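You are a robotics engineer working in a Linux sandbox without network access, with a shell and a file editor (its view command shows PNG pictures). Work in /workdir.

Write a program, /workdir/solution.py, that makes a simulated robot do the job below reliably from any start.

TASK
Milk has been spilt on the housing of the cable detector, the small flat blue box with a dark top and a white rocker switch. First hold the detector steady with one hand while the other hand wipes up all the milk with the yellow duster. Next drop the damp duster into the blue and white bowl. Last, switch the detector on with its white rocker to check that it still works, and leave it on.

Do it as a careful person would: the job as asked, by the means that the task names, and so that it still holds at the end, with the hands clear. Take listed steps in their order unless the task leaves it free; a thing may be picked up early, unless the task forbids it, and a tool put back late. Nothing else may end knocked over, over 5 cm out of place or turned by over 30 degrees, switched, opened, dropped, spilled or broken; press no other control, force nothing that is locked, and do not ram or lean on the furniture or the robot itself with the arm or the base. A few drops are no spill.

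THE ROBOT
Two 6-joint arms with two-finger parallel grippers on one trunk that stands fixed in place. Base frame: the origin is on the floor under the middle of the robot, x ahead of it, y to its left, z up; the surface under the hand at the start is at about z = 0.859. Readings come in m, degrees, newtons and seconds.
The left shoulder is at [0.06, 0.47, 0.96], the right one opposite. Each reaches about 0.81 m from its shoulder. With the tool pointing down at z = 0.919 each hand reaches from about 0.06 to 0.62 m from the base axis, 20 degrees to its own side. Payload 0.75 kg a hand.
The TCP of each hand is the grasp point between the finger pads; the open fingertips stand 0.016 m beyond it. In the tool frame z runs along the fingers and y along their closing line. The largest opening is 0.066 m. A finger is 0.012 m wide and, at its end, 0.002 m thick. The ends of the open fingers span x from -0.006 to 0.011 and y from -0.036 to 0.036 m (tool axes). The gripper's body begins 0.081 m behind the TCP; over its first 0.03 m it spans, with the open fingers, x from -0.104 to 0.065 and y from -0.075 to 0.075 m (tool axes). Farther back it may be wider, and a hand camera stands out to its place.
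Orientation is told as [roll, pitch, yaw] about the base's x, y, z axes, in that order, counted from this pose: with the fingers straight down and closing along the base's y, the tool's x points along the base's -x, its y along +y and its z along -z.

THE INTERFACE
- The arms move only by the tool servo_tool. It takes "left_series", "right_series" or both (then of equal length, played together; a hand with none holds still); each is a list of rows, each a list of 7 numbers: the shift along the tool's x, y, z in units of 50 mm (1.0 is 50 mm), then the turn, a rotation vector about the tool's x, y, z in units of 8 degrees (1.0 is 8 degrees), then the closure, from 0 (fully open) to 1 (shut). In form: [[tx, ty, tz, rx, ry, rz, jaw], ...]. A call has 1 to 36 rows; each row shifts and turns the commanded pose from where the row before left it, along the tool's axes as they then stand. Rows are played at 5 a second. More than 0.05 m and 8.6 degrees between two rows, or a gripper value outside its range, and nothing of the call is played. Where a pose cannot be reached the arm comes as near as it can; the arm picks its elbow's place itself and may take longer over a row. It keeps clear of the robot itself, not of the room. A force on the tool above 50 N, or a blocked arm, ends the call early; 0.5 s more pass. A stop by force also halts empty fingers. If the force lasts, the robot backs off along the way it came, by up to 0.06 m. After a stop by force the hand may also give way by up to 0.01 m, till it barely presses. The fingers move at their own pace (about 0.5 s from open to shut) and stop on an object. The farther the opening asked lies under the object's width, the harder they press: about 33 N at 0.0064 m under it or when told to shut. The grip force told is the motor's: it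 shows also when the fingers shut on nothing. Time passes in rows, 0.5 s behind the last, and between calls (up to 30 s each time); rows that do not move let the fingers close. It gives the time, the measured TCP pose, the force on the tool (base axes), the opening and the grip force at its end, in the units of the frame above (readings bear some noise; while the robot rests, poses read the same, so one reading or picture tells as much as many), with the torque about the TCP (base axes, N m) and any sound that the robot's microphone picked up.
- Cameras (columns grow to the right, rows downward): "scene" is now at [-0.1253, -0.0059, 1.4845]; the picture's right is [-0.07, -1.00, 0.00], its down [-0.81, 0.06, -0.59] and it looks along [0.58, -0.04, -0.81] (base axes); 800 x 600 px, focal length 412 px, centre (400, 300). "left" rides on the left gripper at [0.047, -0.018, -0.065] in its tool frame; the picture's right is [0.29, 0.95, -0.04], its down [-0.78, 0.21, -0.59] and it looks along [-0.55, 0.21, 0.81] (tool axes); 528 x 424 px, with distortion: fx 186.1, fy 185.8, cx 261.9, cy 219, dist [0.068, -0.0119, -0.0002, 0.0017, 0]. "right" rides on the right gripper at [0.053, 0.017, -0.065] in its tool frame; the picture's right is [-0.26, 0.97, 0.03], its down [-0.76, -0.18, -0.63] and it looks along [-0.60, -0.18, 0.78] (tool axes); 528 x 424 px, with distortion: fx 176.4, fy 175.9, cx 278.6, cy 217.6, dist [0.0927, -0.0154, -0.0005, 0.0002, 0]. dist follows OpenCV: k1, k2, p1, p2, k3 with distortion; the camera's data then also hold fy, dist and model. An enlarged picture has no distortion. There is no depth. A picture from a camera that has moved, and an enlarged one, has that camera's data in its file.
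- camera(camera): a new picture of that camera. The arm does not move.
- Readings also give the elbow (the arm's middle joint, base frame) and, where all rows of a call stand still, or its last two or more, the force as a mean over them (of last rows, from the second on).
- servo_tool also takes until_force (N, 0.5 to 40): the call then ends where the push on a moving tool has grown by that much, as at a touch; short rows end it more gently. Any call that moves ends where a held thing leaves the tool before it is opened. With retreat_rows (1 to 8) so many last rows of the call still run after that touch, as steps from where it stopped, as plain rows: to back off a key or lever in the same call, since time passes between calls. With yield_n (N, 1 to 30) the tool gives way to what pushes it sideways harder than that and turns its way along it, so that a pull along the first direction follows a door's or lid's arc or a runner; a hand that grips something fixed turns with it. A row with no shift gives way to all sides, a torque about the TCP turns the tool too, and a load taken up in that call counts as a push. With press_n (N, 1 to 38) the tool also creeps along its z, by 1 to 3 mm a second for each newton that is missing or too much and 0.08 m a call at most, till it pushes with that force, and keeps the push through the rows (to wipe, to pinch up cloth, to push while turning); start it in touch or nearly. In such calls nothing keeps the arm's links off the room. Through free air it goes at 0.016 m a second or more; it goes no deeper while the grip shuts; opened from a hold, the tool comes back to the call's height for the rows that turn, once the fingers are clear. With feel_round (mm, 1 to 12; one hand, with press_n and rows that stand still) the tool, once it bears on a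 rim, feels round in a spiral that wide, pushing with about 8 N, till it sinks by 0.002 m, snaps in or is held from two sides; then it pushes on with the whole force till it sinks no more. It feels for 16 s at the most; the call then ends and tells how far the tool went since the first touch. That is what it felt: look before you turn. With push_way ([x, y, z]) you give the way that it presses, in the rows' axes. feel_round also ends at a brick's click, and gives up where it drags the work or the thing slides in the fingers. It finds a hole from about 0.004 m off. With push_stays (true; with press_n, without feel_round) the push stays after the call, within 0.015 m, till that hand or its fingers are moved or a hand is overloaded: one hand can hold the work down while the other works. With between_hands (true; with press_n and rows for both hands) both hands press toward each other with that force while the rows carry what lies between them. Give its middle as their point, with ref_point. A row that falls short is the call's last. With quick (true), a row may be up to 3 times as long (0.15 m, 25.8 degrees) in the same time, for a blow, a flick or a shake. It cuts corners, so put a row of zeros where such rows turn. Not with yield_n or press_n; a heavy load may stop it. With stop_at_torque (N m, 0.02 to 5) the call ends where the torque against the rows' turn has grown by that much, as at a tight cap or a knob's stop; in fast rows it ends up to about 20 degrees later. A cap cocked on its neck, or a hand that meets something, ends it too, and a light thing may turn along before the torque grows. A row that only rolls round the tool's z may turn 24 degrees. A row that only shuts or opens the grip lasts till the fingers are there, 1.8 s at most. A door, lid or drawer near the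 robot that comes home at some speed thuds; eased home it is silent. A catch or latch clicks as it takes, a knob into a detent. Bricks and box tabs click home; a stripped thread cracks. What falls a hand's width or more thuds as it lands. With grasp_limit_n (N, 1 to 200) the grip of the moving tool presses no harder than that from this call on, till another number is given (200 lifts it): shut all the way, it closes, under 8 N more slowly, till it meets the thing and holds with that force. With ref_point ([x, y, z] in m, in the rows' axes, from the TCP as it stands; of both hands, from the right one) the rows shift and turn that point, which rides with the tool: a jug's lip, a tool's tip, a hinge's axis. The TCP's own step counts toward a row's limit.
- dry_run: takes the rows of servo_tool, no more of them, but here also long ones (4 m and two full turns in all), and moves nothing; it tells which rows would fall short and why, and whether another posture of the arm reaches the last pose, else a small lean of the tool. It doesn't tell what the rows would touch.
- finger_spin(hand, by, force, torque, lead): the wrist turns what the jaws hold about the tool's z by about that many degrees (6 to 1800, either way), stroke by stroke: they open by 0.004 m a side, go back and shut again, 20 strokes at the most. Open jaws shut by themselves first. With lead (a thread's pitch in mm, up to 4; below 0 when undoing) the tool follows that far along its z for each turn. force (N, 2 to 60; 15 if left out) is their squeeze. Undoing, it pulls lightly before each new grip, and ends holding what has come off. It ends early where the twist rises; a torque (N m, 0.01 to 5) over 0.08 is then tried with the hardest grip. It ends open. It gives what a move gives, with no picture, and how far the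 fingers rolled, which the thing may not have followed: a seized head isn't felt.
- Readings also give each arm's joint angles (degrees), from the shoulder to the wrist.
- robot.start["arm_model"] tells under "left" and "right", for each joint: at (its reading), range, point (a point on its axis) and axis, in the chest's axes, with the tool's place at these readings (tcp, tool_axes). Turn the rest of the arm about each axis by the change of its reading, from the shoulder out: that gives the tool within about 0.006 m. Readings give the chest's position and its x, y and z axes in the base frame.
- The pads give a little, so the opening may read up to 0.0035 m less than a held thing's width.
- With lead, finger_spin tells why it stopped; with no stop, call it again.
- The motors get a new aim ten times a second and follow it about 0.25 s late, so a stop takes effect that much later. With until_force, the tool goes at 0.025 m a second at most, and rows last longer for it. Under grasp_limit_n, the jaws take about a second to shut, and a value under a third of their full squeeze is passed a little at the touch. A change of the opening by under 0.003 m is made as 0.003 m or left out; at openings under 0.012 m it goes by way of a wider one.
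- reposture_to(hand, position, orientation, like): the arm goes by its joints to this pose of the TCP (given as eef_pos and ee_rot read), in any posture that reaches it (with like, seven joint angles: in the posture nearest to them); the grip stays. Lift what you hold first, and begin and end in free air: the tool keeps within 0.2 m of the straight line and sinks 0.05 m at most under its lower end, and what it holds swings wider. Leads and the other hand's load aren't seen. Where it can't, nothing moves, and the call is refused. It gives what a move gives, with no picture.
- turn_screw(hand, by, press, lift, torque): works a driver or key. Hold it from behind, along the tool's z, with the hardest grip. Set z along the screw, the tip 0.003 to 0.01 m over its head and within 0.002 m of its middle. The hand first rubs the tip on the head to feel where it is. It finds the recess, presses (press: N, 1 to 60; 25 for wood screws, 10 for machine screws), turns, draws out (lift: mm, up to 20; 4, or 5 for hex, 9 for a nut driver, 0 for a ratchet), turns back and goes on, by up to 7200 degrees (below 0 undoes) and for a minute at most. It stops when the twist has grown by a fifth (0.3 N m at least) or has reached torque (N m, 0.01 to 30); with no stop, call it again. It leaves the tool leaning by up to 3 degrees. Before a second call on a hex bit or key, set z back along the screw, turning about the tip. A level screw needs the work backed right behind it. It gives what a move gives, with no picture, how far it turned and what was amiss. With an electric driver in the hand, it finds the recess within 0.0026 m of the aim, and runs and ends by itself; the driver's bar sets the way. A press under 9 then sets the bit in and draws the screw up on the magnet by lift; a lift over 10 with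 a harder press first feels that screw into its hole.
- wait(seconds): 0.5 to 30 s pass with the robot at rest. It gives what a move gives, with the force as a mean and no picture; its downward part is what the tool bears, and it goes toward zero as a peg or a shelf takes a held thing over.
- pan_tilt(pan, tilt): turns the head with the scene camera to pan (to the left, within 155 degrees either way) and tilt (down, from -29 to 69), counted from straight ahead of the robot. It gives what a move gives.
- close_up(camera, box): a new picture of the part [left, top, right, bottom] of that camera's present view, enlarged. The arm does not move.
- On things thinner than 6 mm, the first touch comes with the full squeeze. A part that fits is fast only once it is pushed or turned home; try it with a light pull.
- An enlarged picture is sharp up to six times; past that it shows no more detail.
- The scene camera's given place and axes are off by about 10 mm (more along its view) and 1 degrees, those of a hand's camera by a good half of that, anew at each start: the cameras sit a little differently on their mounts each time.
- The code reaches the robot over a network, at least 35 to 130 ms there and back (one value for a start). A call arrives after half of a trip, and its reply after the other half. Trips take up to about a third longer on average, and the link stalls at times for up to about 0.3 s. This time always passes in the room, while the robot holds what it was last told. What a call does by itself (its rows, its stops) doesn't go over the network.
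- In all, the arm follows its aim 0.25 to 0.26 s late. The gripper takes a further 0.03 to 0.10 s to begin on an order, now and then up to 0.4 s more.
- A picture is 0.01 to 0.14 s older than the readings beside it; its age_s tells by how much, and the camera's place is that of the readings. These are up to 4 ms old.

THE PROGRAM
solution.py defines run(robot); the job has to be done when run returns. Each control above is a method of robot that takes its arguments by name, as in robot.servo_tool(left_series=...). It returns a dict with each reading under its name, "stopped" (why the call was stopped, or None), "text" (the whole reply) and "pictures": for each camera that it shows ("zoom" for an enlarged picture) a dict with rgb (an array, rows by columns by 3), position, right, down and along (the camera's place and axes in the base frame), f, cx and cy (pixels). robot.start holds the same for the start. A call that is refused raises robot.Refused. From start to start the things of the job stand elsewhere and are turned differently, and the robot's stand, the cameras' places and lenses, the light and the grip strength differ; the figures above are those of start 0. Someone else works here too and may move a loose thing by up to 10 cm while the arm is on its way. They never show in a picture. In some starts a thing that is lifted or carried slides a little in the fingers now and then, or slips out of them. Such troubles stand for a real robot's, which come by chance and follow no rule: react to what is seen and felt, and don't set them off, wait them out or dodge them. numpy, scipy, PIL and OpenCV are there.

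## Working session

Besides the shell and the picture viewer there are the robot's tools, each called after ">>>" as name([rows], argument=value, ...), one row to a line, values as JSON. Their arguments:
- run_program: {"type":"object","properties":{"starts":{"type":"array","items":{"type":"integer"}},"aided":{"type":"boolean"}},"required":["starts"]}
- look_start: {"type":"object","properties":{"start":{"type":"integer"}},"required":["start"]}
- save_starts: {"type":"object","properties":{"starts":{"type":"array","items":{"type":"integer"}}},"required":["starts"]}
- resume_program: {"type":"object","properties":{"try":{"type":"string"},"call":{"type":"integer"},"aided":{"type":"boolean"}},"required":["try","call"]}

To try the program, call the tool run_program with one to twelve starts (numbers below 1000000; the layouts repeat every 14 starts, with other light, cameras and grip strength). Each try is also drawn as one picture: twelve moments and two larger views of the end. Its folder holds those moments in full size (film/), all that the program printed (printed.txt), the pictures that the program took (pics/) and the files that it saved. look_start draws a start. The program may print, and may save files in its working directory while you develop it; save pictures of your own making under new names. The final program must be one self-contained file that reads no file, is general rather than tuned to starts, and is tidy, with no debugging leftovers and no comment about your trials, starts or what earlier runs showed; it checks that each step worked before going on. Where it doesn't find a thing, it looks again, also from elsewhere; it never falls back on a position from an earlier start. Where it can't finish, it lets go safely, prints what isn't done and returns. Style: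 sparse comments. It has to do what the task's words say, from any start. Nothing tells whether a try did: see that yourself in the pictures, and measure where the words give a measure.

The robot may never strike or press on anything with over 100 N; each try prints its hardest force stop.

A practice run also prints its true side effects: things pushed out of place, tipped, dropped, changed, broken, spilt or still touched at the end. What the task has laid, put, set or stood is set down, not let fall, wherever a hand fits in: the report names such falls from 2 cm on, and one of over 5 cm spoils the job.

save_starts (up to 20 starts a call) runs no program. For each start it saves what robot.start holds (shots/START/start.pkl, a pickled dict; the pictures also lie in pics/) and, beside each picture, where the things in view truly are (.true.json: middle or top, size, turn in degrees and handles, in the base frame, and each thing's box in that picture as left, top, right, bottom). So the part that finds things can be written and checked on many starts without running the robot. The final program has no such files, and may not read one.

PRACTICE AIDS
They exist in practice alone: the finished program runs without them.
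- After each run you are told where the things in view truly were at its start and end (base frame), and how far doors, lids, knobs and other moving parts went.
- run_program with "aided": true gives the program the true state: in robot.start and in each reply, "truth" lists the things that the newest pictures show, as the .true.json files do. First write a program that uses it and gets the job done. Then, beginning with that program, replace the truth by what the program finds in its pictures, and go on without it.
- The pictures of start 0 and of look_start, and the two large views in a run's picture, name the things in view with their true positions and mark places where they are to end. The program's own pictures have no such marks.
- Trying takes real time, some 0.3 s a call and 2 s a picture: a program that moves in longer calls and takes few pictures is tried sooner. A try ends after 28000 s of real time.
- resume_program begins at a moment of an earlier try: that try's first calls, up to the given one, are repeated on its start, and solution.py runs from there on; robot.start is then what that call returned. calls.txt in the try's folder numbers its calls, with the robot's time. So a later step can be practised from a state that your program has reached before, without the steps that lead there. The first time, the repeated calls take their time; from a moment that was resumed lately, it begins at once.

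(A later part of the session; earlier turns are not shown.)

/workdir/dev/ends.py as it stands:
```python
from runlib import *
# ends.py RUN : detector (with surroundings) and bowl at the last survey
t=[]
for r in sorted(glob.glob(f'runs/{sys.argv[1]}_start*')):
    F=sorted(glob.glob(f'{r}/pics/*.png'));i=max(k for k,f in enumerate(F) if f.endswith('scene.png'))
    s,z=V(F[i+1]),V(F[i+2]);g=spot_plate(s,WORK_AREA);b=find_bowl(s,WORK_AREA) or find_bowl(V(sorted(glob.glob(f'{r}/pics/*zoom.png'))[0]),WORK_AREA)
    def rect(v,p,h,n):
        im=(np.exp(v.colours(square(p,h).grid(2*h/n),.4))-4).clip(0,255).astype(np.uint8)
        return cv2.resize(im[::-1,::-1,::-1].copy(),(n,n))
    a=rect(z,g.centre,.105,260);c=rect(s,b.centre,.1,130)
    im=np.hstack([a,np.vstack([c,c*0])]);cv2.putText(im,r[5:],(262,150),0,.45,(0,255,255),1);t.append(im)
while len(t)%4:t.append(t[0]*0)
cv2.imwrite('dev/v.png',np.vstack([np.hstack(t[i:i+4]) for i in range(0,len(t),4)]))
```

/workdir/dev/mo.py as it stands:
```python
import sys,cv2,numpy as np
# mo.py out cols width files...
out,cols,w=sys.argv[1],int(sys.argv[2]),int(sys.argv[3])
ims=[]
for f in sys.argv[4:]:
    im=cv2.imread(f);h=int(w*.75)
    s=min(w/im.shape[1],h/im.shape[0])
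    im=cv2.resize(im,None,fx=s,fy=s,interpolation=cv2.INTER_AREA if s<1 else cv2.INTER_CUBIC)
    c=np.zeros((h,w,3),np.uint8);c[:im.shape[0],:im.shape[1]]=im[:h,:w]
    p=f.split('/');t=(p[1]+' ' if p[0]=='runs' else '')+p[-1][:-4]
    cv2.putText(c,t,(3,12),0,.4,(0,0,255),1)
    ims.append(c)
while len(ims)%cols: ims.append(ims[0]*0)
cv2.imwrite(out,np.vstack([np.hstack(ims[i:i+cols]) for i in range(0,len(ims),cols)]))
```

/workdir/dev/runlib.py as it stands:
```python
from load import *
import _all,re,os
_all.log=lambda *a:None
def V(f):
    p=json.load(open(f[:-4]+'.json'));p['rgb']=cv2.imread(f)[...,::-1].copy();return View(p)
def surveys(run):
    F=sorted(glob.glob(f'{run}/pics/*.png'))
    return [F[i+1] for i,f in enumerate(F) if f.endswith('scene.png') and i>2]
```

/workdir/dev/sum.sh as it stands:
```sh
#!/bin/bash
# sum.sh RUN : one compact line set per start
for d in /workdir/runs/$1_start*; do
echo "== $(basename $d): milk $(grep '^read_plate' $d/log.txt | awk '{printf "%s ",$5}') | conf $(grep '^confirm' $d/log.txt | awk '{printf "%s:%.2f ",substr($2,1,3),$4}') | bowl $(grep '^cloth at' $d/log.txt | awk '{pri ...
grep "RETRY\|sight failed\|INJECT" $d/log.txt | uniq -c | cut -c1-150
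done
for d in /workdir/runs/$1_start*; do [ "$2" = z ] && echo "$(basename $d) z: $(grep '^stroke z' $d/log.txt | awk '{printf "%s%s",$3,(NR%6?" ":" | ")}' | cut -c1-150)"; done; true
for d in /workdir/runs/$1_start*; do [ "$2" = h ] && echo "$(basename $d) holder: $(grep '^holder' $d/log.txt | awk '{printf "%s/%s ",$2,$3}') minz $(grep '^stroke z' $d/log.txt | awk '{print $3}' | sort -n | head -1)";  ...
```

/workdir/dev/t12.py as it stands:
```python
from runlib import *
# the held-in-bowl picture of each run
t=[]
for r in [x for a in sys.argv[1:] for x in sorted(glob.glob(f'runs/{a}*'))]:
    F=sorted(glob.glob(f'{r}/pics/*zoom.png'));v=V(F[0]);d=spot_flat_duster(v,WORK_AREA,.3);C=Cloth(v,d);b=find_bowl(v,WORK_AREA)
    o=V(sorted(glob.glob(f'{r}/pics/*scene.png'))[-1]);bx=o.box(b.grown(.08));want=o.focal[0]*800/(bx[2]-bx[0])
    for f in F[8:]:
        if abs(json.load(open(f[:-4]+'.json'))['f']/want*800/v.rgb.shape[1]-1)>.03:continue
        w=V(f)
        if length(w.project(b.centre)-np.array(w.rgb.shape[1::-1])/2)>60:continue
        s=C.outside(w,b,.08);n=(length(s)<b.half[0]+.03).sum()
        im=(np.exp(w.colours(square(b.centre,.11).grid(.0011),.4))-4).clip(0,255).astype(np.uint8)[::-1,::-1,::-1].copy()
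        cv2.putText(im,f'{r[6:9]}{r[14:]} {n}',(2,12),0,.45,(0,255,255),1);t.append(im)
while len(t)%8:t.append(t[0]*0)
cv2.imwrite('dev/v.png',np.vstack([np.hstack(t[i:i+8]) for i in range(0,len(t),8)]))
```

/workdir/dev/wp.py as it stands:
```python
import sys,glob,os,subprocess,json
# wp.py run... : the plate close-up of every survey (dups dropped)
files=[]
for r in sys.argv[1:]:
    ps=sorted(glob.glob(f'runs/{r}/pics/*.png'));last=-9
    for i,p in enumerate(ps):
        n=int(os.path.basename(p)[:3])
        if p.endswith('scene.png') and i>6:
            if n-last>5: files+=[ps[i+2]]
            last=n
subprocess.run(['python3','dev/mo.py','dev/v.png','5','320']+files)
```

```bash
cd /workdir && dev/sum.sh 022 h; python3 dev/t12.py 022; mv dev/v.png dev/v2.png; python3 dev/ends.py 022; python3 -c "
import cv2,numpy as np
a=cv2.imread('dev/v.png');b=cv2.imread('dev/v2.png');b=cv2.resize(b,(a.shape[1],b.shape[0]*a.shape[1]//b.shape[1]));cv2.imwrite('dev/v.png',np.vstack([a,b]))"
```

```text
== 022_start*: milk  | conf  | bowl  | drop  | chi 
022_start* holder:  minz 
grep: /workdir/runs/022_start*/log.txt: No such file or directory
grep: /workdir/runs/022_start*/log.txt: No such file or directory
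grep: /workdir/runs/022_start*/log.txt: No such file or directory
grep: /workdir/runs/022_start*/log.txt: No such file or directory
grep: /workdir/runs/022_start*/log.txt: No such file or directory
grep: /workdir/runs/022_start*/log.txt: No such file or directory
grep: /workdir/runs/022_start*/log.txt: No such file or directory
grep: /workdir/runs/022_start*/log.txt: No such file or directory
Traceback (most recent call last):
  File "/workdir/dev/t12.py", line 15, in <module>
    cv2.imwrite('dev/v.png',np.vstack([np.hstack(t[i:i+8]) for i in range(0,len(t),8)]))
                            ~~~~~~~~~^^^^^^^^^^^^^^^^^^^^^^^^^^^^^^^^^^^^^^^^^^^^^^^^^^
ValueError: need at least one array to concatenate
Traceback (most recent call last):
  File "/workdir/dev/ends.py", line 13, in <module>
    cv2.imwrite('dev/v.png',np.vstack([np.hstack(t[i:i+4]) for i in range(0,len(t),4)]))
                            ~~~~~~~~~^^^^^^^^^^^^^^^^^^^^^^^^^^^^^^^^^^^^^^^^^^^^^^^^^^
ValueError: need at least one array to concatenate
[ WARN:0@0.008] global loadsave.cpp:275 findDecoder imread_('dev/v.png'): can't open/read file: check file path/integrity
Traceback (most recent call last):
  File "<string>", line 3, in <module>
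    a=cv2.imread('dev/v.png');b=cv2.imread('dev/v2.png');b=cv2.resize(b,(a.shape[1],b.shape[0]*a.shape[1]//b.shape[1]));cv2.imwrite('dev/v.png',np.vstack([a,b]))
                                                                         ^^^^^^^
AttributeError: 'NoneType' object has no attribute 'shape'
```

View /workdir/dev/v.png

```text
The path /workdir/dev/v.png does not exist. Please provide a valid path.
```

```bash
cd /workdir && ls && ls runs* 2>/dev/null | tail -20; cat dev/sum.sh; cat dev/build.sh
```

```text
dev
pics
runs
shots
solution.py
src
start0
021_start37
021_start38
021_start39
021_start40
021_start41
021_start42
021_start43
021_start44
021_start45
021_start46
023_start33
023_start36
023_start42
023_start43
023_start47
023_start48
023_start49
023_start50
023_start55
023_start87
#!/bin/bash
# sum.sh RUN : one compact line set per start
for d in /workdir/runs/$1_start*; do
echo "== $(basename $d): milk $(grep '^read_plate' $d/log.txt | awk '{printf "%s ",$5}') | conf $(grep '^confirm' $d/log.txt | awk '{printf "%s:%.2f ",substr($2,1,3),$4}') | bowl $(grep '^cloth at' $d/log.txt | awk '{printf "%s ",$4}') | drop $(grep '^drop cost' $d/log.txt | awk '{printf "%s%.1f ",$4,$3}') | chi $(grep '^learn' $d/log.txt | awk '{printf "%.0f ",$NF}')"
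grep "RETRY\|sight failed\|INJECT" $d/log.txt | uniq -c | cut -c1-150
done
for d in /workdir/runs/$1_start*; do [ "$2" = z ] && echo "$(basename $d) z: $(grep '^stroke z' $d/log.txt | awk '{printf "%s%s",$3,(NR%6?" ":" | ")}' | cut -c1-150)"; done; true
for d in /workdir/runs/$1_start*; do [ "$2" = h ] && echo "$(basename $d) holder: $(grep '^holder' $d/log.txt | awk '{printf "%s/%s ",$2,$3}') minz $(grep '^stroke z' $d/log.txt | awk '{print $3}' | sort -n | head -1)"; done; true
#!/bin/bash
# build.sh final | build.sh [start:fault,fault ...]
cd /workdir
if [ "$1" = final ]; then cat src/[a-x]_*.py | grep -v '#dev$' > solution.py; else cat src/[a-y]_*.py > solution.py
python3 - "$@" >> solution.py <<'P'
import sys,pickle
out=[]
for a in sys.argv[1:]:
    s,f=a.split(':');d=pickle.load(open(f'shots/{s}/start.pkl','rb'))
    out.append(([float(x) for x in list(d['left_eef_pos'])+list(d['right_eef_pos'])],f.split(',')))
print('\n\nFAULTS =',out)
P
fi
python3 -c "import ast;ast.parse(open('solution.py').read())" && wc -l solution.py
```

```bash
cd /workdir && cat src/d_job.py
```

```text
HOLD_CLOSURE = 0.42
CARRY_Z = BENCH_Z + 0.19
HEAD_POSES = ((0, 48), (14, 42), (-14, 54))


def cheapest(options, limit=30):
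    """The plan of the cheapest (cost, plan) pair; None if even that costs too much."""
    cost, plan = min(options, key=lambda option: option[0], default=(np.inf, None))
    cheapest.last = cost  #dev
    return plan if cost < limit else None


def crowding(gap):
    return max(0.0, (0.03 - gap) / 0.02) ** 4 + 30 * (gap < 0)


class Workbench:
    """What the scene camera has found."""

    def __init__(self, rig):
        self.rig = rig
        self.overview = self.scene = self.cloth = self.clutter = self.obstacles = None
        self.plate = self.rocker = self.bowl = self.duster = self.home = self.milk = None
        self.lamp_lit = self.duster_seen = self.duster_flat = False
        self.alarm_level = 0.3

    def close_up(self, patch):
        reply = self.rig.robot.close_up(camera="scene", box=self.overview.box(patch))
        return View(reply["pictures"]["zoom"])

    def survey(self, *needed):
        """Updates all that is in sight, turning the head till the needed things are."""
        for count, (pan, tilt) in enumerate(HEAD_POSES):
            self.rig.readings = self.rig.robot.pan_tilt(pan=pan, tilt=tilt)
            self.overview = View(self.rig.robot.camera(camera="scene")["pictures"]["scene"])
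            self.scene = self.close_up(WORK_AREA if count else CLOSE_AREA)
            found = {"detector": self.find_detector(), "bowl": self.find_bowl(self.scene),
                     "duster": self.rig.carrier or self.find_duster()}
            log("survey", {k: bool(v) for k, v in found.items()}, self.plate, self.duster, self.bowl)  #dev
            missing = [name for name in needed if not found[name]]
            if not missing:
                break
        else:
            raise Failed(f"can't find the {' or the '.join(missing)}")
        if self.clutter is None:
            self.clutter = find_clutter(self.overview, self.plate, self.bowl)
        self.map_obstacles()

    def map_obstacles(self):
        self.obstacles = cKDTree(np.vstack([self.clutter, bowl_points(self.bowl)]))

    def check_bowl(self):
        self.find_bowl(self.close_up(CLOSE_AREA))
        self.map_obstacles()

    def find_detector(self):
        self.milk = None
        guess = spot_plate(self.scene, WORK_AREA)
        if guess:
            view = self.close_up(square(guess.centre, 0.11))
            plate = fit_plate(view, guess)
            found = plate and find_rocker(view, plate)
            if found:
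                self.plate, self.rocker = found
                self.milk, self.lamp_lit = read_plate(view, *found)
        return self.milk is not None

    def find_bowl(self, view):
        bowl = find_bowl(view, WORK_AREA)
        self.bowl = bowl or self.bowl
        return bowl

    def find_duster(self):
        flat = spot_flat_duster(self.scene, WORK_AREA, 0.55 if self.cloth else 0.35)
        if flat and not self.cloth:
            self.cloth, self.home = Cloth(self.scene, flat), flat
            found = flat
        else:
            found = self.cloth and self.cloth.find(self.scene)
        self.duster_seen = bool(found)
        if found:
            self.duster_flat = bool(flat) and flat.distance(found.centre) < 0
            self.duster = flat if self.duster_flat else found
        return found

    def confirm(self, patch, name):
        """Checks that a thing still is where it was, as far as the hands leave it in sight."""
        now = self.close_up(CLOSE_AREA)
        balls = [hand.balls(hand.pose, hand.closure) for hand in self.rig.hands]
        if self.rig.carrier:
            tip = self.rig.carrier.pose.tip
            balls += [[*(tip - UP * down), 0.04] for down in (0.02, 0.06, 0.1)]
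        grid = patch.grown(0.015).grid(0.003)
        seen = ~now.hides(np.vstack(balls), grid)
        before, after = (texture(view.colours(grid), seen) for view in (self.scene, now))
        change = ((before - after) ** 2).sum() / (before ** 2 + after ** 2 + 1e-9).sum()
        log("confirm", name, float(seen.mean()), float(change))  #dev
        if seen.mean() > 0.1 and change > self.alarm_level:
            self.alarm_level += 0.08  # so that a mere shadow can't hold the job up for good
            raise Retry(f"the {name} has been moved")


class Planner:
    """Chooses poses that keep within the arms' range and clear of things and of each other."""

    def __init__(self, bench):
        self.bench = bench

    def cost(self, hand, pose, closure):
        balls = hand.balls(pose, closure)
        gaps = self.bench.obstacles.query(balls[:, :3])[0]
        body = slice(2 * len(FINGER_BALLS), None)
        gaps[body] = np.minimum(gaps[body], balls[body, 2] - PLATE_Z)
        return hand.posture(pose).strain + crowding((gaps - balls[:, 3]).min())

    def above(self, hand, tip, yaw):
        """A pose in free air that leans no more than it must."""
        poses = {lean: Pose(tip, tool_axes(yaw, lean, hand.bearing(tip)))
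                 for lean in range(0, 70, 10)}
        return poses[min(poses, key=lambda lean: lean / 20 + hand.posture(poses[lean]).strain)]

    def holds(self, hand):
        """Yields ways to press on an end of the detector, a finger on each side of its axis."""
        plate = self.bench.plate
        for inward, skew, flip, lean in itertools.product(
                (plate.yaw, plate.yaw + 180), (-15, 0, 15), (0, 180), (0, 10, 20, 30, 40)):
            pose = Pose(plate.centre - heading(inward) * (plate.half[0] - 0.014),
                        tool_axes(inward + skew + flip, lean, inward + skew))
            cost = self.cost(hand, pose, HOLD_CLOSURE) + hand.posture(pose.back(0.09)).strain
            if cost < 20:
                yield cost + (lean / 30) ** 2 + abs(skew) / 30, pose

    def strokes(self, hand, along):
        """Yields ways to draw the duster across the detector: down, over it and up again."""
        plate = self.bench.plate
        across = plate.axes[1] * np.copysign(1, plate.local(self.bench.bowl.centre)[1])
        for skew, flip, lean, swing, beyond in itertools.product(
                (-20, 0, 20), (0, 180), (20, 30, 40, 50), (-40, -20, 0, 20, 40), (0.055, 0.025)):
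            axes = tool_axes(plate.yaw + skew + flip, lean, hand.bearing(plate.centre) + swing)
            middle = plate.point([along - hand.overhang(axes) @ plate.axes[0], 0])
            poses = [Pose(middle + across * aside + UP * up, axes) for aside, up in
                     ((-0.06, 0.11), (-0.04, 0.03), (beyond - 0.005, 0.03), (beyond, 0.11))]
            if max(hand.posture(pose).strain for pose in poses) < 20:
                cost = max(self.cost(hand, pose, 1) for pose in poses)
                yield cost + (lean / 45) ** 2 + abs(skew) / 40 + (beyond < 0.05), poses

    def wipe(self, holder, wiper, along, holding=False):
        """A hold and a stroke that go together."""
        holds = [(cost, pose, holder.balls(pose, HOLD_CLOSURE))
                 for cost, pose in ([(0, holder.pose)] if holding else self.holds(holder))]
        options = []
        for cost, poses in self.strokes(wiper, along):
            swept = np.vstack([wiper.balls(pose, 1) for leg in zip(poses, poses[1:])
                               for pose in wiper.path(*leg, 2)])
            options += [(cost + more + crowding(gap_between(swept, balls) - 0.005), (hold, poses))
                        for more, hold, balls in holds]
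        return cheapest(options)

    def pinch(self, hand, other, limit=30):
        """The fingers close along the duster, so that it buckles between them."""
        duster, plate = self.bench.duster, self.bench.plate
        spot = duster.centre
        on_top = self.bench.scene.onto(spot, PLATE_Z + 0.008)
        if plate.distance(on_top) < 0.005:
            spot = on_top
        bystander, options = other.balls(other.pose, other.closure), []
        for skew, flip, lean in itertools.product(
                range(-90, 90, 15), (90, 270), range(-50, 60, 10)):
            pose = Pose(spot, tool_axes(duster.yaw + flip + skew, lean))
            sweep = pose.point(np.outer(np.linspace(-0.036, 0.036, 7), [0, 1, 0]))
            gap = (self.bench.rocker if spot is on_top else plate).distance(sweep).min() - 0.012
            cost = self.cost(hand, pose, 0) + hand.posture(pose.shifted(UP * 0.06)).strain
            cost += crowding(min(gap, gap_between(hand.balls(pose, 0), bystander)))
            cost += (skew / (30 if self.bench.duster_flat else 60)) ** 2
            options.append((cost + abs(lean) / 10 + abs(hand.posture(pose).roll) / 200, pose))
        return cheapest(options, limit)

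    def exchange(self, giver, taker):
        """Poses that put the taker's fingers round the cloth that hangs from the giver's."""
        options = []
        for along, height, swing, flip, give, take in itertools.product(
                (-0.06, 0, 0.06), (0, 0.04), (-30, -15, 0, 15, 30), (0, 180), (15, 30), (60, 75)):
            tip = at_height(self.bench.home.point([along, 0]), CARRY_Z + height)
            way = taker.bearing(tip) + swing
            offer = Pose(tip, tool_axes(way + flip, give, way + 180))
            grasp = Pose(tip + 0.025 * (offer.axes[:, 2] - UP) + 0.008 * heading(way),
                         tool_axes(way, take))
            gap = gap_between(giver.balls(offer, 1), taker.balls(grasp, 0))
            cost = self.cost(giver, offer, 1) + crowding(gap + 0.005) + give / 30
            cost += max(self.cost(taker, pose, 0) for pose in (grasp, grasp.back(0.08)))
            cost += 10 * height + 10 * length(tip - self.bench.plate.centre)
            options.append((cost, (offer, grasp)))
        return cheapest(options)

    def drop(self, hand, aim, limit=30):
        """A pose that holds the duster clear above the bowl, and one that lets it down into it."""
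        options = []
        for height, swing, lean, more in itertools.product(
                (0.005, 0.02, 0.035), (-30, -15, 0, 15, 30), range(20, 80, 10), (0, 15, 30)):
            poses = [Pose(aim + UP * up, tool_axes(hand.bearing(aim) + swing, tilt))
                     for up, tilt in ((0.15, lean + more), (height, lean))]
            poses = [pose.shifted(-hand.overhang(pose.axes)) for pose in poses]
            cost = sum(self.cost(hand, pose, 0.2) for pose in poses) + 40 * height
            options.append((cost + (abs(swing) + abs(lean - 40) + more) / 50, poses))
        return cheapest(options, limit)

    def touch(self, hand, spot):
        """The shut fingertips stand on the rocker, their width along the detector."""
        options = []
        for flip, lean in itertools.product((0, 180), (0, 10, 20, 30, 40)):
            pose = Pose(spot, tool_axes(self.bench.plate.yaw + flip, lean, hand.bearing(spot)))
            cost = self.cost(hand, pose, 1) + hand.posture(pose.back(0.08)).strain
            options.append((cost + lean / 15 + abs(hand.posture(pose).roll) / 200, pose))
        return cheapest(options)


class Job:
    def __init__(self, robot):
        self.rig = Rig(robot)
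        self.bench = Workbench(self.rig)
        self.plan = Planner(self.bench)
        self.left, self.right = self.rig.hands
        self.holder = None
        self.levelling, self.drop_shift = np.zeros((2, 3))
        self.wet_spot, self.drops = 0.0, 0

    def other(self, hand):
        return self.left if hand is self.right else self.right

    def persist(self, step, *arguments):
        for _ in range(7):
            try:
                return step(*arguments)
            except Retry as trouble:
                reason = str(trouble)
                log("RETRY", reason)  #dev
                self.recover()
        raise Failed(reason)

    def recover(self):
        if self.rig.carrier and not self.rig.carrier.is_loaded:
            self.let_go()
        self.clear_view()
        self.bench.survey()

    def resting_pose(self, hand):
        if hand is self.rig.carrier:
            tip = at_height(self.bench.home.centre, CARRY_Z + 0.01)
            if hand is self.left:
                tip = at_height(self.bench.plate.centre + [0, 0.19, 0], CARRY_Z + 0.03)
        else:
            tip = at_height(SHOULDER[hand.side] * 0.8 + [0.2, 0, 0], BENCH_Z + 0.22)
        return self.plan.above(hand, tip, hand.bearing(tip))

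    def clear_view(self):
        """Takes the hands out of the way, but for one that holds the detector."""
        series = {}
        for hand in self.rig.hands:
            pose, rest = hand.pose, self.resting_pose(hand)
            if hand is not self.holder and length(pose.tip - rest.tip) > 0.04:
                hand.closure = float(hand is self.rig.carrier)
                rise = max(0, BENCH_Z + 0.14 - pose.tip[2])
                series[hand] = hand.rows([pose.back(rise / 2).shifted(UP * rise / 2), rest],
                                         0.1 if hand is self.rig.carrier else 0.2)
        if series:
            self.rig.play(series)

    def let_go(self):
        """Lays whatever still hangs from the fingers where both hands can get at it."""
        hand, self.rig.carrier = self.rig.carrier, None
        if hand.is_loaded:
            spot = min(self.bench.home.point([[-0.07, 0], [0.07, 0]]), key=lambda end: abs(end[1]))
            hand.move(*(self.plan.above(hand, spot + UP * up, hand.bearing(spot))
                        for up in (0.19, 0.035)), speed=0.1)
        hand.grip(0.5)
        hand.move(hand.pose.back(0.06))

    def sight(self, hand, target):
        """Ties a hand to the scene from where it is; False if its picture doesn't match."""
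        bench, view = self.bench, hand.look()
        area = square(at_height(target, BENCH_Z), 0.19)
        found = register(self.rig.placed(hand, view), bench.scene, area, bench.plate, bench.duster)
        keep("sight", hand.side, view, found, self.rig.placed(hand, view), bench.scene, area, bench.plate, bench.duster)  #dev
        if not found: log("sight failed", hand.side, register.last)  #dev
        return bool(found) and self.rig.learn(hand, view, found)

    def get_bearings(self, hand, target):
        for swing, height in (0, 0.14), (40, 0.17), (-40, 0.17), (80, 0.14):
            tip = at_height(target, BENCH_Z + height)
            hand.move(self.plan.above(hand, tip, hand.bearing(tip) + swing), speed=0.2)
            if self.sight(hand, target):
                return
        raise Retry(f"the {hand.side} camera doesn't recognise the bench")

    def hold_detector(self, hand):
        plate = self.bench.plate
        self.get_bearings(hand, plate.centre)
        plan = self.plan.wipe(hand, self.other(hand), self.wet_spot)
        if not plan:
            raise Failed("the hands can't both get at the detector")
        hold = plan[0]
        log("plan cost", cheapest.last, describe(hand, hold), [describe(self.other(hand), p) for p in plan[1][::3]], "gap", [round(gap_between(self.other(hand).balls(p, 1), hand.balls(hold, HOLD_CLOSURE)), 3) for p in plan[1]])  #dev
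        hand.move(hold.back(0.09))
        self.sight(hand, plate.centre)
        hand.closure = HOLD_CLOSURE
        hand.move(hold.shifted(UP * 0.03))
        hand.settle(hold.shifted(UP * 0.014))
        self.bench.confirm(plate, "detector")
        # A hard or sudden push would shake the milk about.
        for force in (2, 2, 3, 4):
            hand.press(force, [HOLD_CLOSURE] * 10, push_stays=True)
        miss = hand.pose.tip - hold.tip
        snap(self.bench, plate.centre)  #dev
        if abs(miss[2]) > 0.015 or length(miss[:2]) > 0.015:
            raise Retry("the holding hand missed the detector")
        self.holder = hand
        log("holder", round(1000 * (self.holder.pose.tip[2] - PLATE_Z)), round(self.holder.read("ft_force")[2]))  #dev

    def release_detector(self):
        """Lifts the hand briskly, so that its pads don't drag the detector."""
        hand, self.holder = self.holder, None
        if hand:
            hand.move(hand.pose.shifted(UP * 0.08), speed=0.5, quick=True)

    def pick_up(self, wanted):
        """Pinches the duster, with the wanted hand if that can get at it."""
        hindered = self.holder and not self.plan.pinch(wanted, self.holder, 10)
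        if hindered or not self.bench.duster_seen:
            self.release_detector()
            self.clear_view()
            self.bench.survey("duster")
        hand = wanted if self.plan.pinch(wanted, self.other(wanted), 10) else self.other(wanted)
        duster = self.bench.duster
        lookout = duster.centre + 0.08 * heading(azimuth(self.bench.plate.centre - duster.centre))
        self.get_bearings(hand, lookout if self.bench.duster_flat else duster.centre)
        pinch = self.plan.pinch(hand, self.other(hand))
        if not pinch:
            raise Failed("the duster lies out of reach")
        log("pinch", cheapest.last, describe(hand, pinch), self.levelling)  #dev
        if self.bench.duster_flat:
            hand.move(self.plan.above(hand, lookout + UP * 0.135, azimuth(-pinch.axes[:, 0])))
            self.sight(hand, lookout)
        pinch.axes = turn(self.levelling) @ pinch.axes
        hand.move(pinch.back(0.08), pinch.shifted(UP * 0.025))
        self.bench.confirm(duster, "duster")
        hand.settle(pinch.shifted(UP * 0.012), 0.004)
        hand.press(8, [0] * 12 + [1] * 4)
        hand.move(pinch.shifted(UP * 0.07), speed=0.1)
        snap(self.bench, hand.pose.tip - UP * .03)  #dev
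        if hand.is_loaded:
            hand.carry()
            hand.move(self.plan.above(hand, at_height(pinch.tip, CARRY_Z + 0.01),
                                      azimuth(-pinch.axes[:, 0])), speed=0.1)
            return
        self.recover()
        # A duster that isn't caught slides toward the finger that stood higher.
        slid = (self.bench.duster.centre - duster.centre) @ pinch.axes[:, 1]
        if abs(slid) > 0.01:
            self.levelling += 4 * np.sign(slid) * np.cross(UP, pinch.axes[:, 1])
        raise Retry("the fingers don't catch the duster")

    def wipe_once(self, height):
        if not self.rig.carrier:
            if self.bench.duster_flat and not self.holder:
                self.hold_detector(self.left)
            self.pick_up(self.other(self.holder or self.left))
        if not self.holder:
            carrier = self.rig.carrier
            if not self.plan.wipe(self.other(carrier), carrier, self.wet_spot):
                self.hand_over(carrier, self.other(carrier))
            self.clear_view()
            self.bench.survey("detector")
            self.hold_detector(self.other(self.rig.carrier))
        hand = self.rig.carrier
        self.bench.check_bowl()
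        plan = self.plan.wipe(self.holder, hand, self.wet_spot, holding=True)
        if not plan:
            self.release_detector()
            raise Retry("there is no room to wipe")
        log("stroke cost", cheapest.last, [describe(hand, p) for p in plan[1][::3]])  #dev
        start, near, far, end = plan[1]
        fault(self.rig, 'lift')  #dev
        hand.move(start.back(0.05), start, speed=0.1)
        fault(self.rig, 'start')  #dev
        for z in PLATE_Z + height + 0.007, PLATE_Z + height:
            for first, last, lifted in (near, far, end), (far, near, start):
                hand.sweep(first, last, z)
                log("holder", round(1000 * (self.holder.pose.tip[2] - PLATE_Z)), round(self.holder.read("ft_force")[2]))  #dev
                snap(self.bench, self.bench.plate.centre + UP * .03)  #dev
                fault(self.rig, 'wipe')  #dev
                hand.move(lifted, speed=0.08)
        hand.move(start.back(0.05), self.resting_pose(hand), speed=0.1)
        self.release_detector()
        self.clear_view()
        self.bench.survey("detector")

    def wipe_up(self):
        self.clear_view()
        self.bench.survey("detector", "duster", "bowl")
        for height in (0.029, 0.027, 0.025, 0.023, 0.021, 0.019):
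            milk, spots = self.bench.milk, np.linspace(-0.05, 0.05, 21)
            wetness = np.exp(-((spots[:, None] - milk) / 0.025) ** 2).sum(1)
            self.wet_spot = spots[np.argmax(wetness - np.abs(spots))]
            self.persist(self.wipe_once, height)
            if len(self.bench.milk) < 3:
                return
        if len(self.bench.milk) > 15:
            raise Failed("milk is left on the detector")
        print("A speck on the detector doesn't come off.")

    def hand_over(self, giver, taker):
        plan = self.plan.exchange(giver, taker)
        if not plan:
            raise Failed("there is no room to pass the duster from hand to hand")
        offer, grasp = plan
        log("handover cost", cheapest.last, describe(giver, offer), describe(taker, grasp))  #dev
        giver.move(offer, speed=0.1)
        giver.settle(offer, 0.004)
        taker.move(grasp.back(0.1), speed=0.2)
        taker.settle(grasp.back(0.08), 0.004)
        if 'miss' in FAULT: FAULT.remove('miss'); grasp = grasp.back(0.07)  #dev
        taker.move(grasp, speed=0.08)
        taker.grip(1)
        snap(self.bench, grasp.tip)  #dev
        if not taker.is_loaded:
            taker.grip(0)
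            taker.move(grasp.back(0.1), self.resting_pose(taker))
            self.let_go()
            raise Retry("the other hand doesn't catch the duster")
        taker.carry()
        giver.grip(0)
        giver.move(offer.back(0.02).shifted(0.08 * heading(azimuth(grasp.axes[:, 2]))),
                   self.resting_pose(giver))

    def duster_in_bowl(self):
        bowl, hand = self.bench.bowl, self.left
        view = self.bench.close_up(CLOSE_AREA)
        if len(self.bench.cloth.outside(view, bowl, 0.03)) > 500:
            return False
        view = fault_hide(view)  #dev
        if yellow_in_bowl(view, bowl):
            return True
        # The near wall can hide it from the head.
        hand.move(self.plan.drop(hand, bowl.centre, np.inf)[1].back(0.05).shifted(UP * 0.06))
        view = self.rig.placed(hand, hand.look())
        self.clear_view()
        return yellow_in_bowl(view, bowl)

    def drop_once(self):
        if not self.rig.carrier:
            if self.duster_in_bowl():
                return
            self.pick_up(self.left)
        bowl = self.bench.bowl
        aim = bowl.centre + self.drop_shift
        self.drops += 1
        if 'short' in FAULT: FAULT.remove('short'); aim = aim - [0.035, 0, 0]  #dev
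        if self.rig.carrier is self.right:
            if self.drops > 2 or not self.plan.drop(self.right, aim, 4):
                self.hand_over(self.right, self.left)
        hand = self.rig.carrier
        plan = self.plan.drop(hand, aim)
        if not plan:
            raise Failed("the bowl stands out of reach")
        high, low = plan
        log("drop cost", cheapest.last, describe(hand, low), describe(hand, high))  #dev
        fault(self.rig, 'carry')  #dev
        hand.move(hand.pose.back(0.05).shifted(UP * 0.03), high, speed=0.1)
        fault(self.rig, 'bowl')  #dev
        self.bench.confirm(bowl, "bowl")
        hand.move(low, speed=0.05)
        hand.settle(low, 0.005)
        stray = self.bench.cloth.outside(self.bench.close_up(bowl.grown(0.08)), bowl, 0.08)
        stray = stray[length(stray) < bowl.half[0] + 0.03]
        log("cloth at bowl", len(stray))  #dev
        if len(stray) > 60 * self.drops:
            self.drop_shift -= 0.15 * stray.mean(0)
            raise Retry("the duster hangs over the bowl's rim")
        self.rig.carrier = None
        hand.grip(0.2)
        hand.move(low.back(0.08).shifted(UP * 0.06))
        self.clear_view()
        if not self.duster_in_bowl():
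            raise Retry("the duster missed the bowl")

    def drop_duster(self):
        self.persist(self.drop_once)

    def press_rocker(self, inward):
        self.bench.survey("detector")
        if self.bench.lamp_lit:
            return
        spot = self.bench.rocker.point([-inward, 0])
        hand = self.left if self.plan.touch(self.left, spot) else self.right
        touch = self.plan.touch(hand, spot)
        if not touch:
            raise Failed("the rocker is out of reach")
        log("touch cost", cheapest.last, describe(hand, touch))  #dev
        hand.move(touch.back(0.08), speed=0.2)
        self.sight(hand, spot)
        hand.closure = 1
        hand.move(touch.shifted(UP * 0.025))
        hand.settle(touch.shifted(UP * 0.014), 0.0015)
        self.bench.confirm(self.bench.plate, "detector")
        for force in (4, 8, 13, 19, 26, 34):
            readings = hand.press(force, [1] * 7, push_stays=True)
            astray = length((hand.pose.tip - spot)[:2]) > 0.012
            if astray or "click" in str(readings.get("sound")):
                break
        snap(self.bench, spot, hand)  #dev
        hand.move(hand.pose.shifted(UP * (0.06 + 0.002 * force)), speed=0.08)
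        self.clear_view()
        self.bench.survey("detector")

    def switch_on(self):
        for inward in (0.011, 0.014, 0.008, 0.011):
            self.persist(self.press_rocker, inward)
            if self.bench.lamp_lit:
                return
        raise Failed("the detector's lamp doesn't light")

    def stand_down(self):
        steps = [self.let_go] if self.rig.carrier else []
        for step in steps + [self.release_detector, self.clear_view]:
            with contextlib.suppress(Retry, self.rig.robot.Refused):
                step()


def run(robot):
    job = Job(robot)
    arm_faults(robot)  #dev
    steps = {"wipe up the milk": job.wipe_up, "drop the duster into the bowl": job.drop_duster,
             "switch the detector on": job.switch_on}
    for done, step in enumerate(steps.values()):
        try:
            step()
        except (Failed, Retry, robot.Refused) as trouble:
            job.stand_down()
            print(f"Not done: {', '.join(list(steps)[done:])} ({trouble}).")
            return
    print("Done: the milk is wiped up, the duster is in the bowl and the detector is on.")
```

```bash
cd /workdir && dev/sum.sh 023 h && python3 dev/ends.py 023 && cp dev/v.png dev/v1.png && python3 dev/wp.py 023_start48 023_start50 && cp dev/v.png dev/v2.png && python3 dev/t12.py 023 && cp dev/v.png dev/v3.png
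```

```text
== 023_start33: milk 1204 0 0 0  | conf det:0.01 dus:0.01 bow:0.03 det:0.04  | bowl 0  | drop <l2.2  | chi 3 1 1 0 2 
== 023_start36: milk 1164 0 0 0  | conf det:0.00 dus:0.01 bow:0.01 det:0.08  | bowl 0  | drop <l0.5  | chi 3 1 3 1 1 
== 023_start42: milk 1298 0 0 0  | conf det:0.01 dus:0.01 bow:0.01 det:0.05  | bowl 0  | drop <l0.7  | chi 1 4 0 1 1 
== 023_start43: milk 1086 0 0 0  | conf det:0.01 dus:0.01 bow:0.01 det:0.04  | bowl 0  | drop <l0.4  | chi 6 4 1 0 1 
== 023_start47: milk 1198 0 0 0  | conf det:0.01 dus:0.01 bow:0.02 det:0.03  | bowl 0  | drop <l2.1  | chi 2 5 3 1 4 
== 023_start48: milk 1310 14 14 14 14 14 14 14 14 0 0 0  | conf det:0.01 dus:0.01 det:0.01 det:0.01 det:0.01 det:0.01 bow:0.03 det:0.01  | bowl 0  | drop <r3.3  | chi 5 5 3 0 1 8 0 1 0 3 0 5 1 
== 023_start49: milk 1226 0 0 0  | conf det:0.02 dus:0.02 bow:0.02 det:0.05  | bowl 0  | drop <r0.8  | chi 2 12 5 1 4 
== 023_start50: milk 1228 4 4 0 0 0  | conf det:0.01 dus:0.01 det:0.03 bow:0.01 det:0.07  | bowl 0  | drop <l0.7  | chi 3 1 3 1 0 1 0 
== 023_start55: milk 1253 0 0 0  | conf det:0.00 dus:0.01 bow:0.01 det:0.04  | bowl 0  | drop <l0.6  | chi 2 18 3 4 8 
== 023_start87: milk 1251 0 0 0  | conf det:0.00 dus:0.01 bow:0.02 det:0.04  | bowl 0  | drop <l1.5  | chi 1 4 1 1 0 
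023_start33 holder: 2/10 2/10 2/9 2/10 2/10  minz -16
023_start36 holder: -2/10 -3/9 -3/12 -2/8 -2/11  minz -5
023_start42 holder: 5/10 5/10 5/10 5/10 5/10  minz -9
023_start43 holder: -10/11 -10/9 -10/9 -10/9 -10/9  minz -12
023_start47 holder: -4/8 -4/10 -4/9 -4/9 -4/9  minz -16
023_start48 holder: 4/14 4/8 4/7 4/10 4/6 4/8 4/12 4/8 4/10 4/10 4/11 4/10 4/9 4/10 4/9 4/8 4/9 4/11 4/12 4/8 4/14 4/11 4/8 4/12 4/8  minz -3
023_start49 holder: 1/11 1/10 1/10 1/10 1/10  minz -1
023_start50 holder: 0/10 0/9 0/10 0/10 0/10 -1/10 -1/10 -1/10 -1/9 -1/10  minz -11
023_start55 holder: 0/9 0/10 0/9 0/10 0/10  minz -2
023_start87 holder: 0/10 0/10 0/12 0/11 0/10  minz -3
```

```bash
cd /workdir && cat src/c_arms.py
```

```text
SHOULDER = {"left": np.array([0.06, 0.47, 0.96]), "right": np.array([0.06, -0.47, 0.96])}
UPPER_ARM, FOREARM, HAND = 0.306, 0.300, 0.216
STIFF_LENGTH = 0.025  # how far cloth stands out of the fingers before it hangs down
# In tool axes from the fingertips: balls (x, y, z, radius) and the corners of an open finger
FINGER_BALLS = np.array([[0, 0, -0.008, 0.009], [0, 0.008, -0.031, 0.015],
                         [0, 0.02, -0.061, 0.024]])
BODY_BALLS = np.array([[0.005, y, -0.111, 0.032] for y in (-0.055, -0.02, 0.02, 0.055)]
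                      + [[0.054, 0, -0.091, 0.03], [-0.082, 0, -0.124, 0.034],
                         [-0.045, 0, -0.151, 0.022], [0, 0, -0.156, 0.038]])
FINGER = np.array([[0.006, 0.0335, 0], [-0.006, 0.0335, 0], [0.024, 0.0335, -0.076],
                   [-0.024, 0.0335, -0.076], [0.022, 0.085, -0.076]])


@dataclass
class Pose:
    """The place of the fingertips and the tool's axes."""
    tip: np.ndarray
    axes: np.ndarray

    def point(self, local):
        return self.tip + np.asarray(local) @ self.axes.T

    def shifted(self, shift):
        return Pose(self.tip + shift, self.axes)

    def back(self, distance):
        return self.shifted(-distance * self.axes[:, 2])


def tool_axes(yaw, lean=0, toward=None):
    """Fingers down and turned by yaw, then leant so that they point toward a bearing."""
    toward = yaw if toward is None else toward
    return turn(heading(toward - 90) * lean) @ turn(UP * yaw) @ FINGERS_DOWN


def wrapped(degrees):
    return (degrees + 180) % 360 - 180


def gap_between(balls, others):
    return (length(balls[:, None, :3] - others[:, :3]) - balls[:, 3:] - others[:, 3]).min()


class Posture:
    """The joints of an arm at a pose."""

    def __init__(self, side, pose):
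        shoulder, self.wrist = SHOULDER[side], pose.back(HAND).tip
        self.stretch = length(self.wrist - shoulder)
        hinge = heading(azimuth(self.wrist - shoulder) + 90)
        cosine = (FOREARM ** 2 + self.stretch ** 2 - UPPER_ARM ** 2) / (2 * FOREARM * self.stretch)
        bend = turn(hinge * np.degrees(np.arccos(np.clip(cosine, -1, 1))))
        self.forearm = bend @ (self.wrist - shoulder) / self.stretch
        fingers = pose.axes[:, 2]
        knuckle = np.cross(self.forearm, fingers)
        self.pitch = azimuth([self.forearm @ fingers, length(knuckle)])
        knuckle /= length(knuckle) + 1e-9
        self.twist = azimuth([knuckle @ hinge, knuckle @ np.cross(self.forearm, hinge)])
        self.roll = azimuth([knuckle @ pose.axes[:, 1], knuckle @ pose.axes[:, 0]])
        self.axes = np.array([UP, hinge, hinge, self.forearm, knuckle, fingers])
        self.pivots = np.array([shoulder, shoulder, self.wrist - FOREARM * self.forearm]
                               + [self.wrist] * 3)

    @property
    def strain(self):
        """Nothing well inside the arm's range, about 1 near its limits."""
        excess = [(self.stretch - 0.57) / 0.015, (abs(self.pitch - 70) - 42) / 8,
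                  (abs(self.twist) - 60) / 40, (abs(self.roll) - 145) / 15]
        return (np.maximum(excess, 0) ** 4).sum()


class Hand:
    """One arm. Poses are in the frame of the scene camera unless they are called raw."""

    def __init__(self, rig, side):
        self.rig, self.side = rig, side
        self.closure, self.fold = 0.0, STIFF_LENGTH * UP
        raw = self.raw_pose
        self.mounted = View(rig.readings["pictures"][side]).moved(raw.tip, -raw.tip, raw.axes.T)
        self.brightest = self.mounted.rgb.max(2)

    def read(self, name):
        return self.rig.readings[f"{self.side}_{name}"]

    @property
    def raw_pose(self):
        axes = Rotation.from_euler("xyz", self.read("ee_rot"), True).as_matrix() @ FINGERS_DOWN
        return Pose(self.read("eef_pos") + TIP * axes[:, 2], axes)

    @property
    def pose(self):
        raw = self.raw_pose
        error = self.rig.error_at(self, raw)
        return Pose(raw.tip + error[:3], turn(error[3:]) @ raw.axes)

    def to_raw(self, pose):
        error = self.rig.error_at(self, pose.shifted(-self.rig.scene_shift))
        return Pose(pose.tip - error[:3], turn(-error[3:]) @ pose.axes)

    @property
    def is_loaded(self):
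        return self.closure == 1 and self.read("gripper_width") > 0.0009

    def carry(self):
        self.rig.carrier, self.fold = self, -STIFF_LENGTH * UP @ self.pose.axes

    def overhang(self, axes):
        """How far aside of the fingertips carried cloth hangs when the tool is turned so."""
        return at_height(axes @ self.fold, 0)

    def bearing(self, point):
        return azimuth(point - SHOULDER[self.side])

    def posture(self, pose):
        return Posture(self.side, pose.shifted(-self.rig.scene_shift))

    def balls(self, pose, closure):
        finger = FINGER_BALLS + [0, OPENING * (1 - closure) / 2, 0, 0]
        local = np.vstack([finger, finger * [1, -1, 1, 1], BODY_BALLS])
        arm = pose.back(HAND).tip - np.outer([0, 0.06, 0.12, 0.18], self.posture(pose).forearm)
        return np.vstack([np.c_[pose.point(local[:, :3]), local[:, 3]], np.c_[arm, [0.04] * 4]])

    def path(self, start, end, count):
        """Poses along a straight line, turning the way that the wrist allows."""
        ends = []
        for pose in (start, end):
            fingers, out = pose.axes[:, 2], self.bearing(pose.tip)
            lean = heading(azimuth(fingers) - 90) * azimuth([-fingers[2], length(fingers[:2])])
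            yaw = azimuth(-turn(-lean) @ pose.axes[:, 0])
            ends.append(np.r_[pose.tip, lean, out + wrapped(yaw - out)])
        return [Pose(x[:3], turn(x[3:6]) @ tool_axes(x[6])) for x in np.linspace(*ends, count + 1)]

    def rows(self, poses, speed):
        stops = [self.raw_pose] + [self.to_raw(pose) for pose in poses]
        rows = []
        for start, end in zip(stops, stops[1:]):
            for count in itertools.count(int(length(end.tip - start.tip) * 5 / speed) + 1):
                way = [pose.back(TIP) for pose in self.path(start, end, count)]
                steps = np.array([[*((b.tip - a.tip) @ a.axes / 0.05),
                                   *(turn_of(a.axes.T @ b.axes) / 8), self.closure]
                                  for a, b in zip(way, way[1:])])
                if length(steps[:, 3:6]).max() < 1:
                    break
            rows += steps.tolist()
        return rows

    def move(self, *poses, speed=0.15, **options):
        return self.rig.play({self: self.rows(poses, speed)}, **options)

    def settle(self, pose, tolerance=0.002):
        """Takes out what friction has left of a move."""
        for _ in range(4):
            if length((self.pose.tip - pose.tip) * [1, 1, 0.5]) > tolerance:
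                self.move(pose)
        if length(self.pose.tip - pose.tip) > 0.01 + tolerance:
            raise Retry(f"the {self.side} hand can't get where it should")

    def sweep(self, first, last, z):
        """Goes level: the arm sags as it sets off, and each short move makes up for the last."""
        for share, margin in (0, 0.004), (0.11, 0.008), (0.25, 0.003), (0.5, 0), (0.75, 0), (1, 0):
            tip = at_height(first.tip + share * (last.tip - first.tip), z + margin)
            self.move(Pose(tip, first.axes), speed=0.05)
            log("stroke z", round(1000 * (self.pose.tip[2] - z)))  #dev

    def grip(self, closure):
        self.closure = closure
        self.rig.play({self: [[0] * 6 + [closure]] * 2})

    def press(self, force, closures, **options):
        self.closure = closures[-1]
        return self.rig.play({self: [[0] * 6 + [closure] for closure in closures]}, press_n=force,
                             push_way=(-self.raw_pose.axes[2]).tolist(), **options)

    def look(self):
        view = View(self.rig.robot.camera(camera=self.side)["pictures"][self.side])
        if self.closure == 0:
            self.brightest = np.maximum(self.brightest, view.rgb.max(2))
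        finger = FINGER - [0, self.closure * OPENING / 2, 0]
        for sign in (1, -1):
            view.blank(self.raw_pose.point(finger * [1, sign, 1] - self.rig.mount_error(self)))
        return view

    def fingertips_seen(self):
        """Yields how a fingertip's pixel depends on the camera's mount, and how far it is off."""
        for sign in (1, -1):
            corner = FINGER[0] * [1, sign, 1]
            expected = self.mounted.project(corner)
            slopes = (self.mounted.project(corner + np.eye(3) * 0.001) - expected).T / 0.001
            way = slopes @ [1, -sign, 0]
            seen = finger_corner(self.brightest, expected, way / length(way))
            if seen is not None:
                yield -slopes, seen - expected


class Rig:
    """The robot, and a linear model of how far its readings are off.

    The model's terms are, for each arm, six joint offsets and the shift and turn of its camera,
    then the shift, turn and stretch of the scene camera's frame.
    """
    SPREAD = np.array(([1] * 3 + [3] * 3 + [0.005] * 3 + [0.6] * 3) * 2
                      + [0.015, 0.015, 0.007, 0.5, 0.5, 1, 0.02, 0.02, 0.02])

    def __init__(self, robot):
        self.robot, self.readings = robot, robot.start
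        self.hands = [Hand(self, "left"), Hand(self, "right")]
        self.carrier = None
        self.terms = np.zeros(len(self.SPREAD))
        self.evidence = np.c_[np.diag(1 / self.SPREAD), self.terms]

    @property
    def scene_shift(self):
        return self.terms[24:27]

    def columns(self, hand, start, end):
        first = 12 * self.hands.index(hand)
        return slice(first + start, first + end)

    def mount_error(self, hand):
        return self.terms[self.columns(hand, 6, 9)]

    def effects(self, hand, raw, of_camera=False):
        posture, place = Posture(hand.side, raw), raw.tip - [0.35, 0, BENCH_Z]
        effects = np.zeros((6, len(self.terms)))
        effects[:, self.columns(hand, 0, 6)] = np.c_[
            np.radians(np.cross(posture.axes, raw.tip - posture.pivots)), posture.axes].T
        effects[:, self.columns(hand, 6, 12)] = np.kron(np.eye(2), raw.axes) * of_camera
        effects[:, 24:30] = np.eye(6)
        effects[:3, 29:] = np.c_[np.radians(np.cross(UP, place)), np.diag(place)]
        return effects

    def error_at(self, hand, raw, of_camera=False):
        return self.effects(hand, raw, of_camera) @ self.terms

    def placed(self, hand, view):
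        error = self.error_at(hand, hand.raw_pose, True)
        return view.moved(hand.raw_pose.tip, error[:3], turn(error[3:]))

    def learn(self, hand, view, true_view):
        """Takes in where a hand's camera truly was; False if that can't be believed."""
        raw, rotation = hand.raw_pose, true_view.axes.T @ view.axes
        error = np.r_[true_view.position + rotation @ (raw.tip - view.position) - raw.tip,
                      turn_of(rotation)]
        noise = np.array([[0.002, 0.002, 0.003, 0.5, 0.5, 0.5]]).T
        new, old = np.c_[self.effects(hand, raw, True), error] / noise, self.evidence[:, :-1]
        surprise = new[:, -1] - new[:, :-1] @ self.terms
        doubt = np.eye(6) + new[:, :-1] @ np.linalg.solve(old.T @ old, new[:, :-1].T)
        log("learn", hand.side, "surprise", surprise * noise[:, 0] * [1e3, 1e3, 1e3, 1, 1, 1], register.last, "chi2", float(surprise @ np.linalg.solve(doubt, surprise)))  #dev
        if surprise @ np.linalg.solve(doubt, surprise) > 30:
            return False
        self.evidence = np.vstack([self.evidence, new])
        system = self.evidence
        for each in self.hands:
            for slopes, pixels in each.fingertips_seen():
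                rows = np.zeros((2, system.shape[1]))
                rows[:, self.columns(each, 6, 9)], rows[:, -1] = slopes, pixels
                system = np.vstack([system, rows / 2.5])
        self.terms = np.linalg.lstsq(system[:, :-1], system[:, -1], rcond=None)[0]
        log("   joints", self.terms[self.columns(hand, 0, 6)], "mount", self.mount_error(hand) * 1e3, len(list(hand.fingertips_seen())), "scene", self.scene_shift * 1e3, self.terms[30:] * 100)  #dev
        return True

    def play(self, series, **options):
        """Plays rows for one or both hands."""
        count = max(map(len, series.values()))
        full = {f"{hand.side}_series": rows + [[0] * 6 + rows[-1][6:]] * (count - len(rows))
                for hand, rows in series.items()}
        for first in range(0, count, 36):
            self.readings = self.robot.servo_tool(
                **{name: rows[first:first + 36] for name, rows in full.items()}, **options)
            trace(self, series, options)  #dev
            if self.readings["stopped"]:
                raise Retry(self.readings["stopped"])
            if self.carrier and not self.carrier.is_loaded:
                raise Retry("the duster slipped out of the fingers")
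        return self.readings
```

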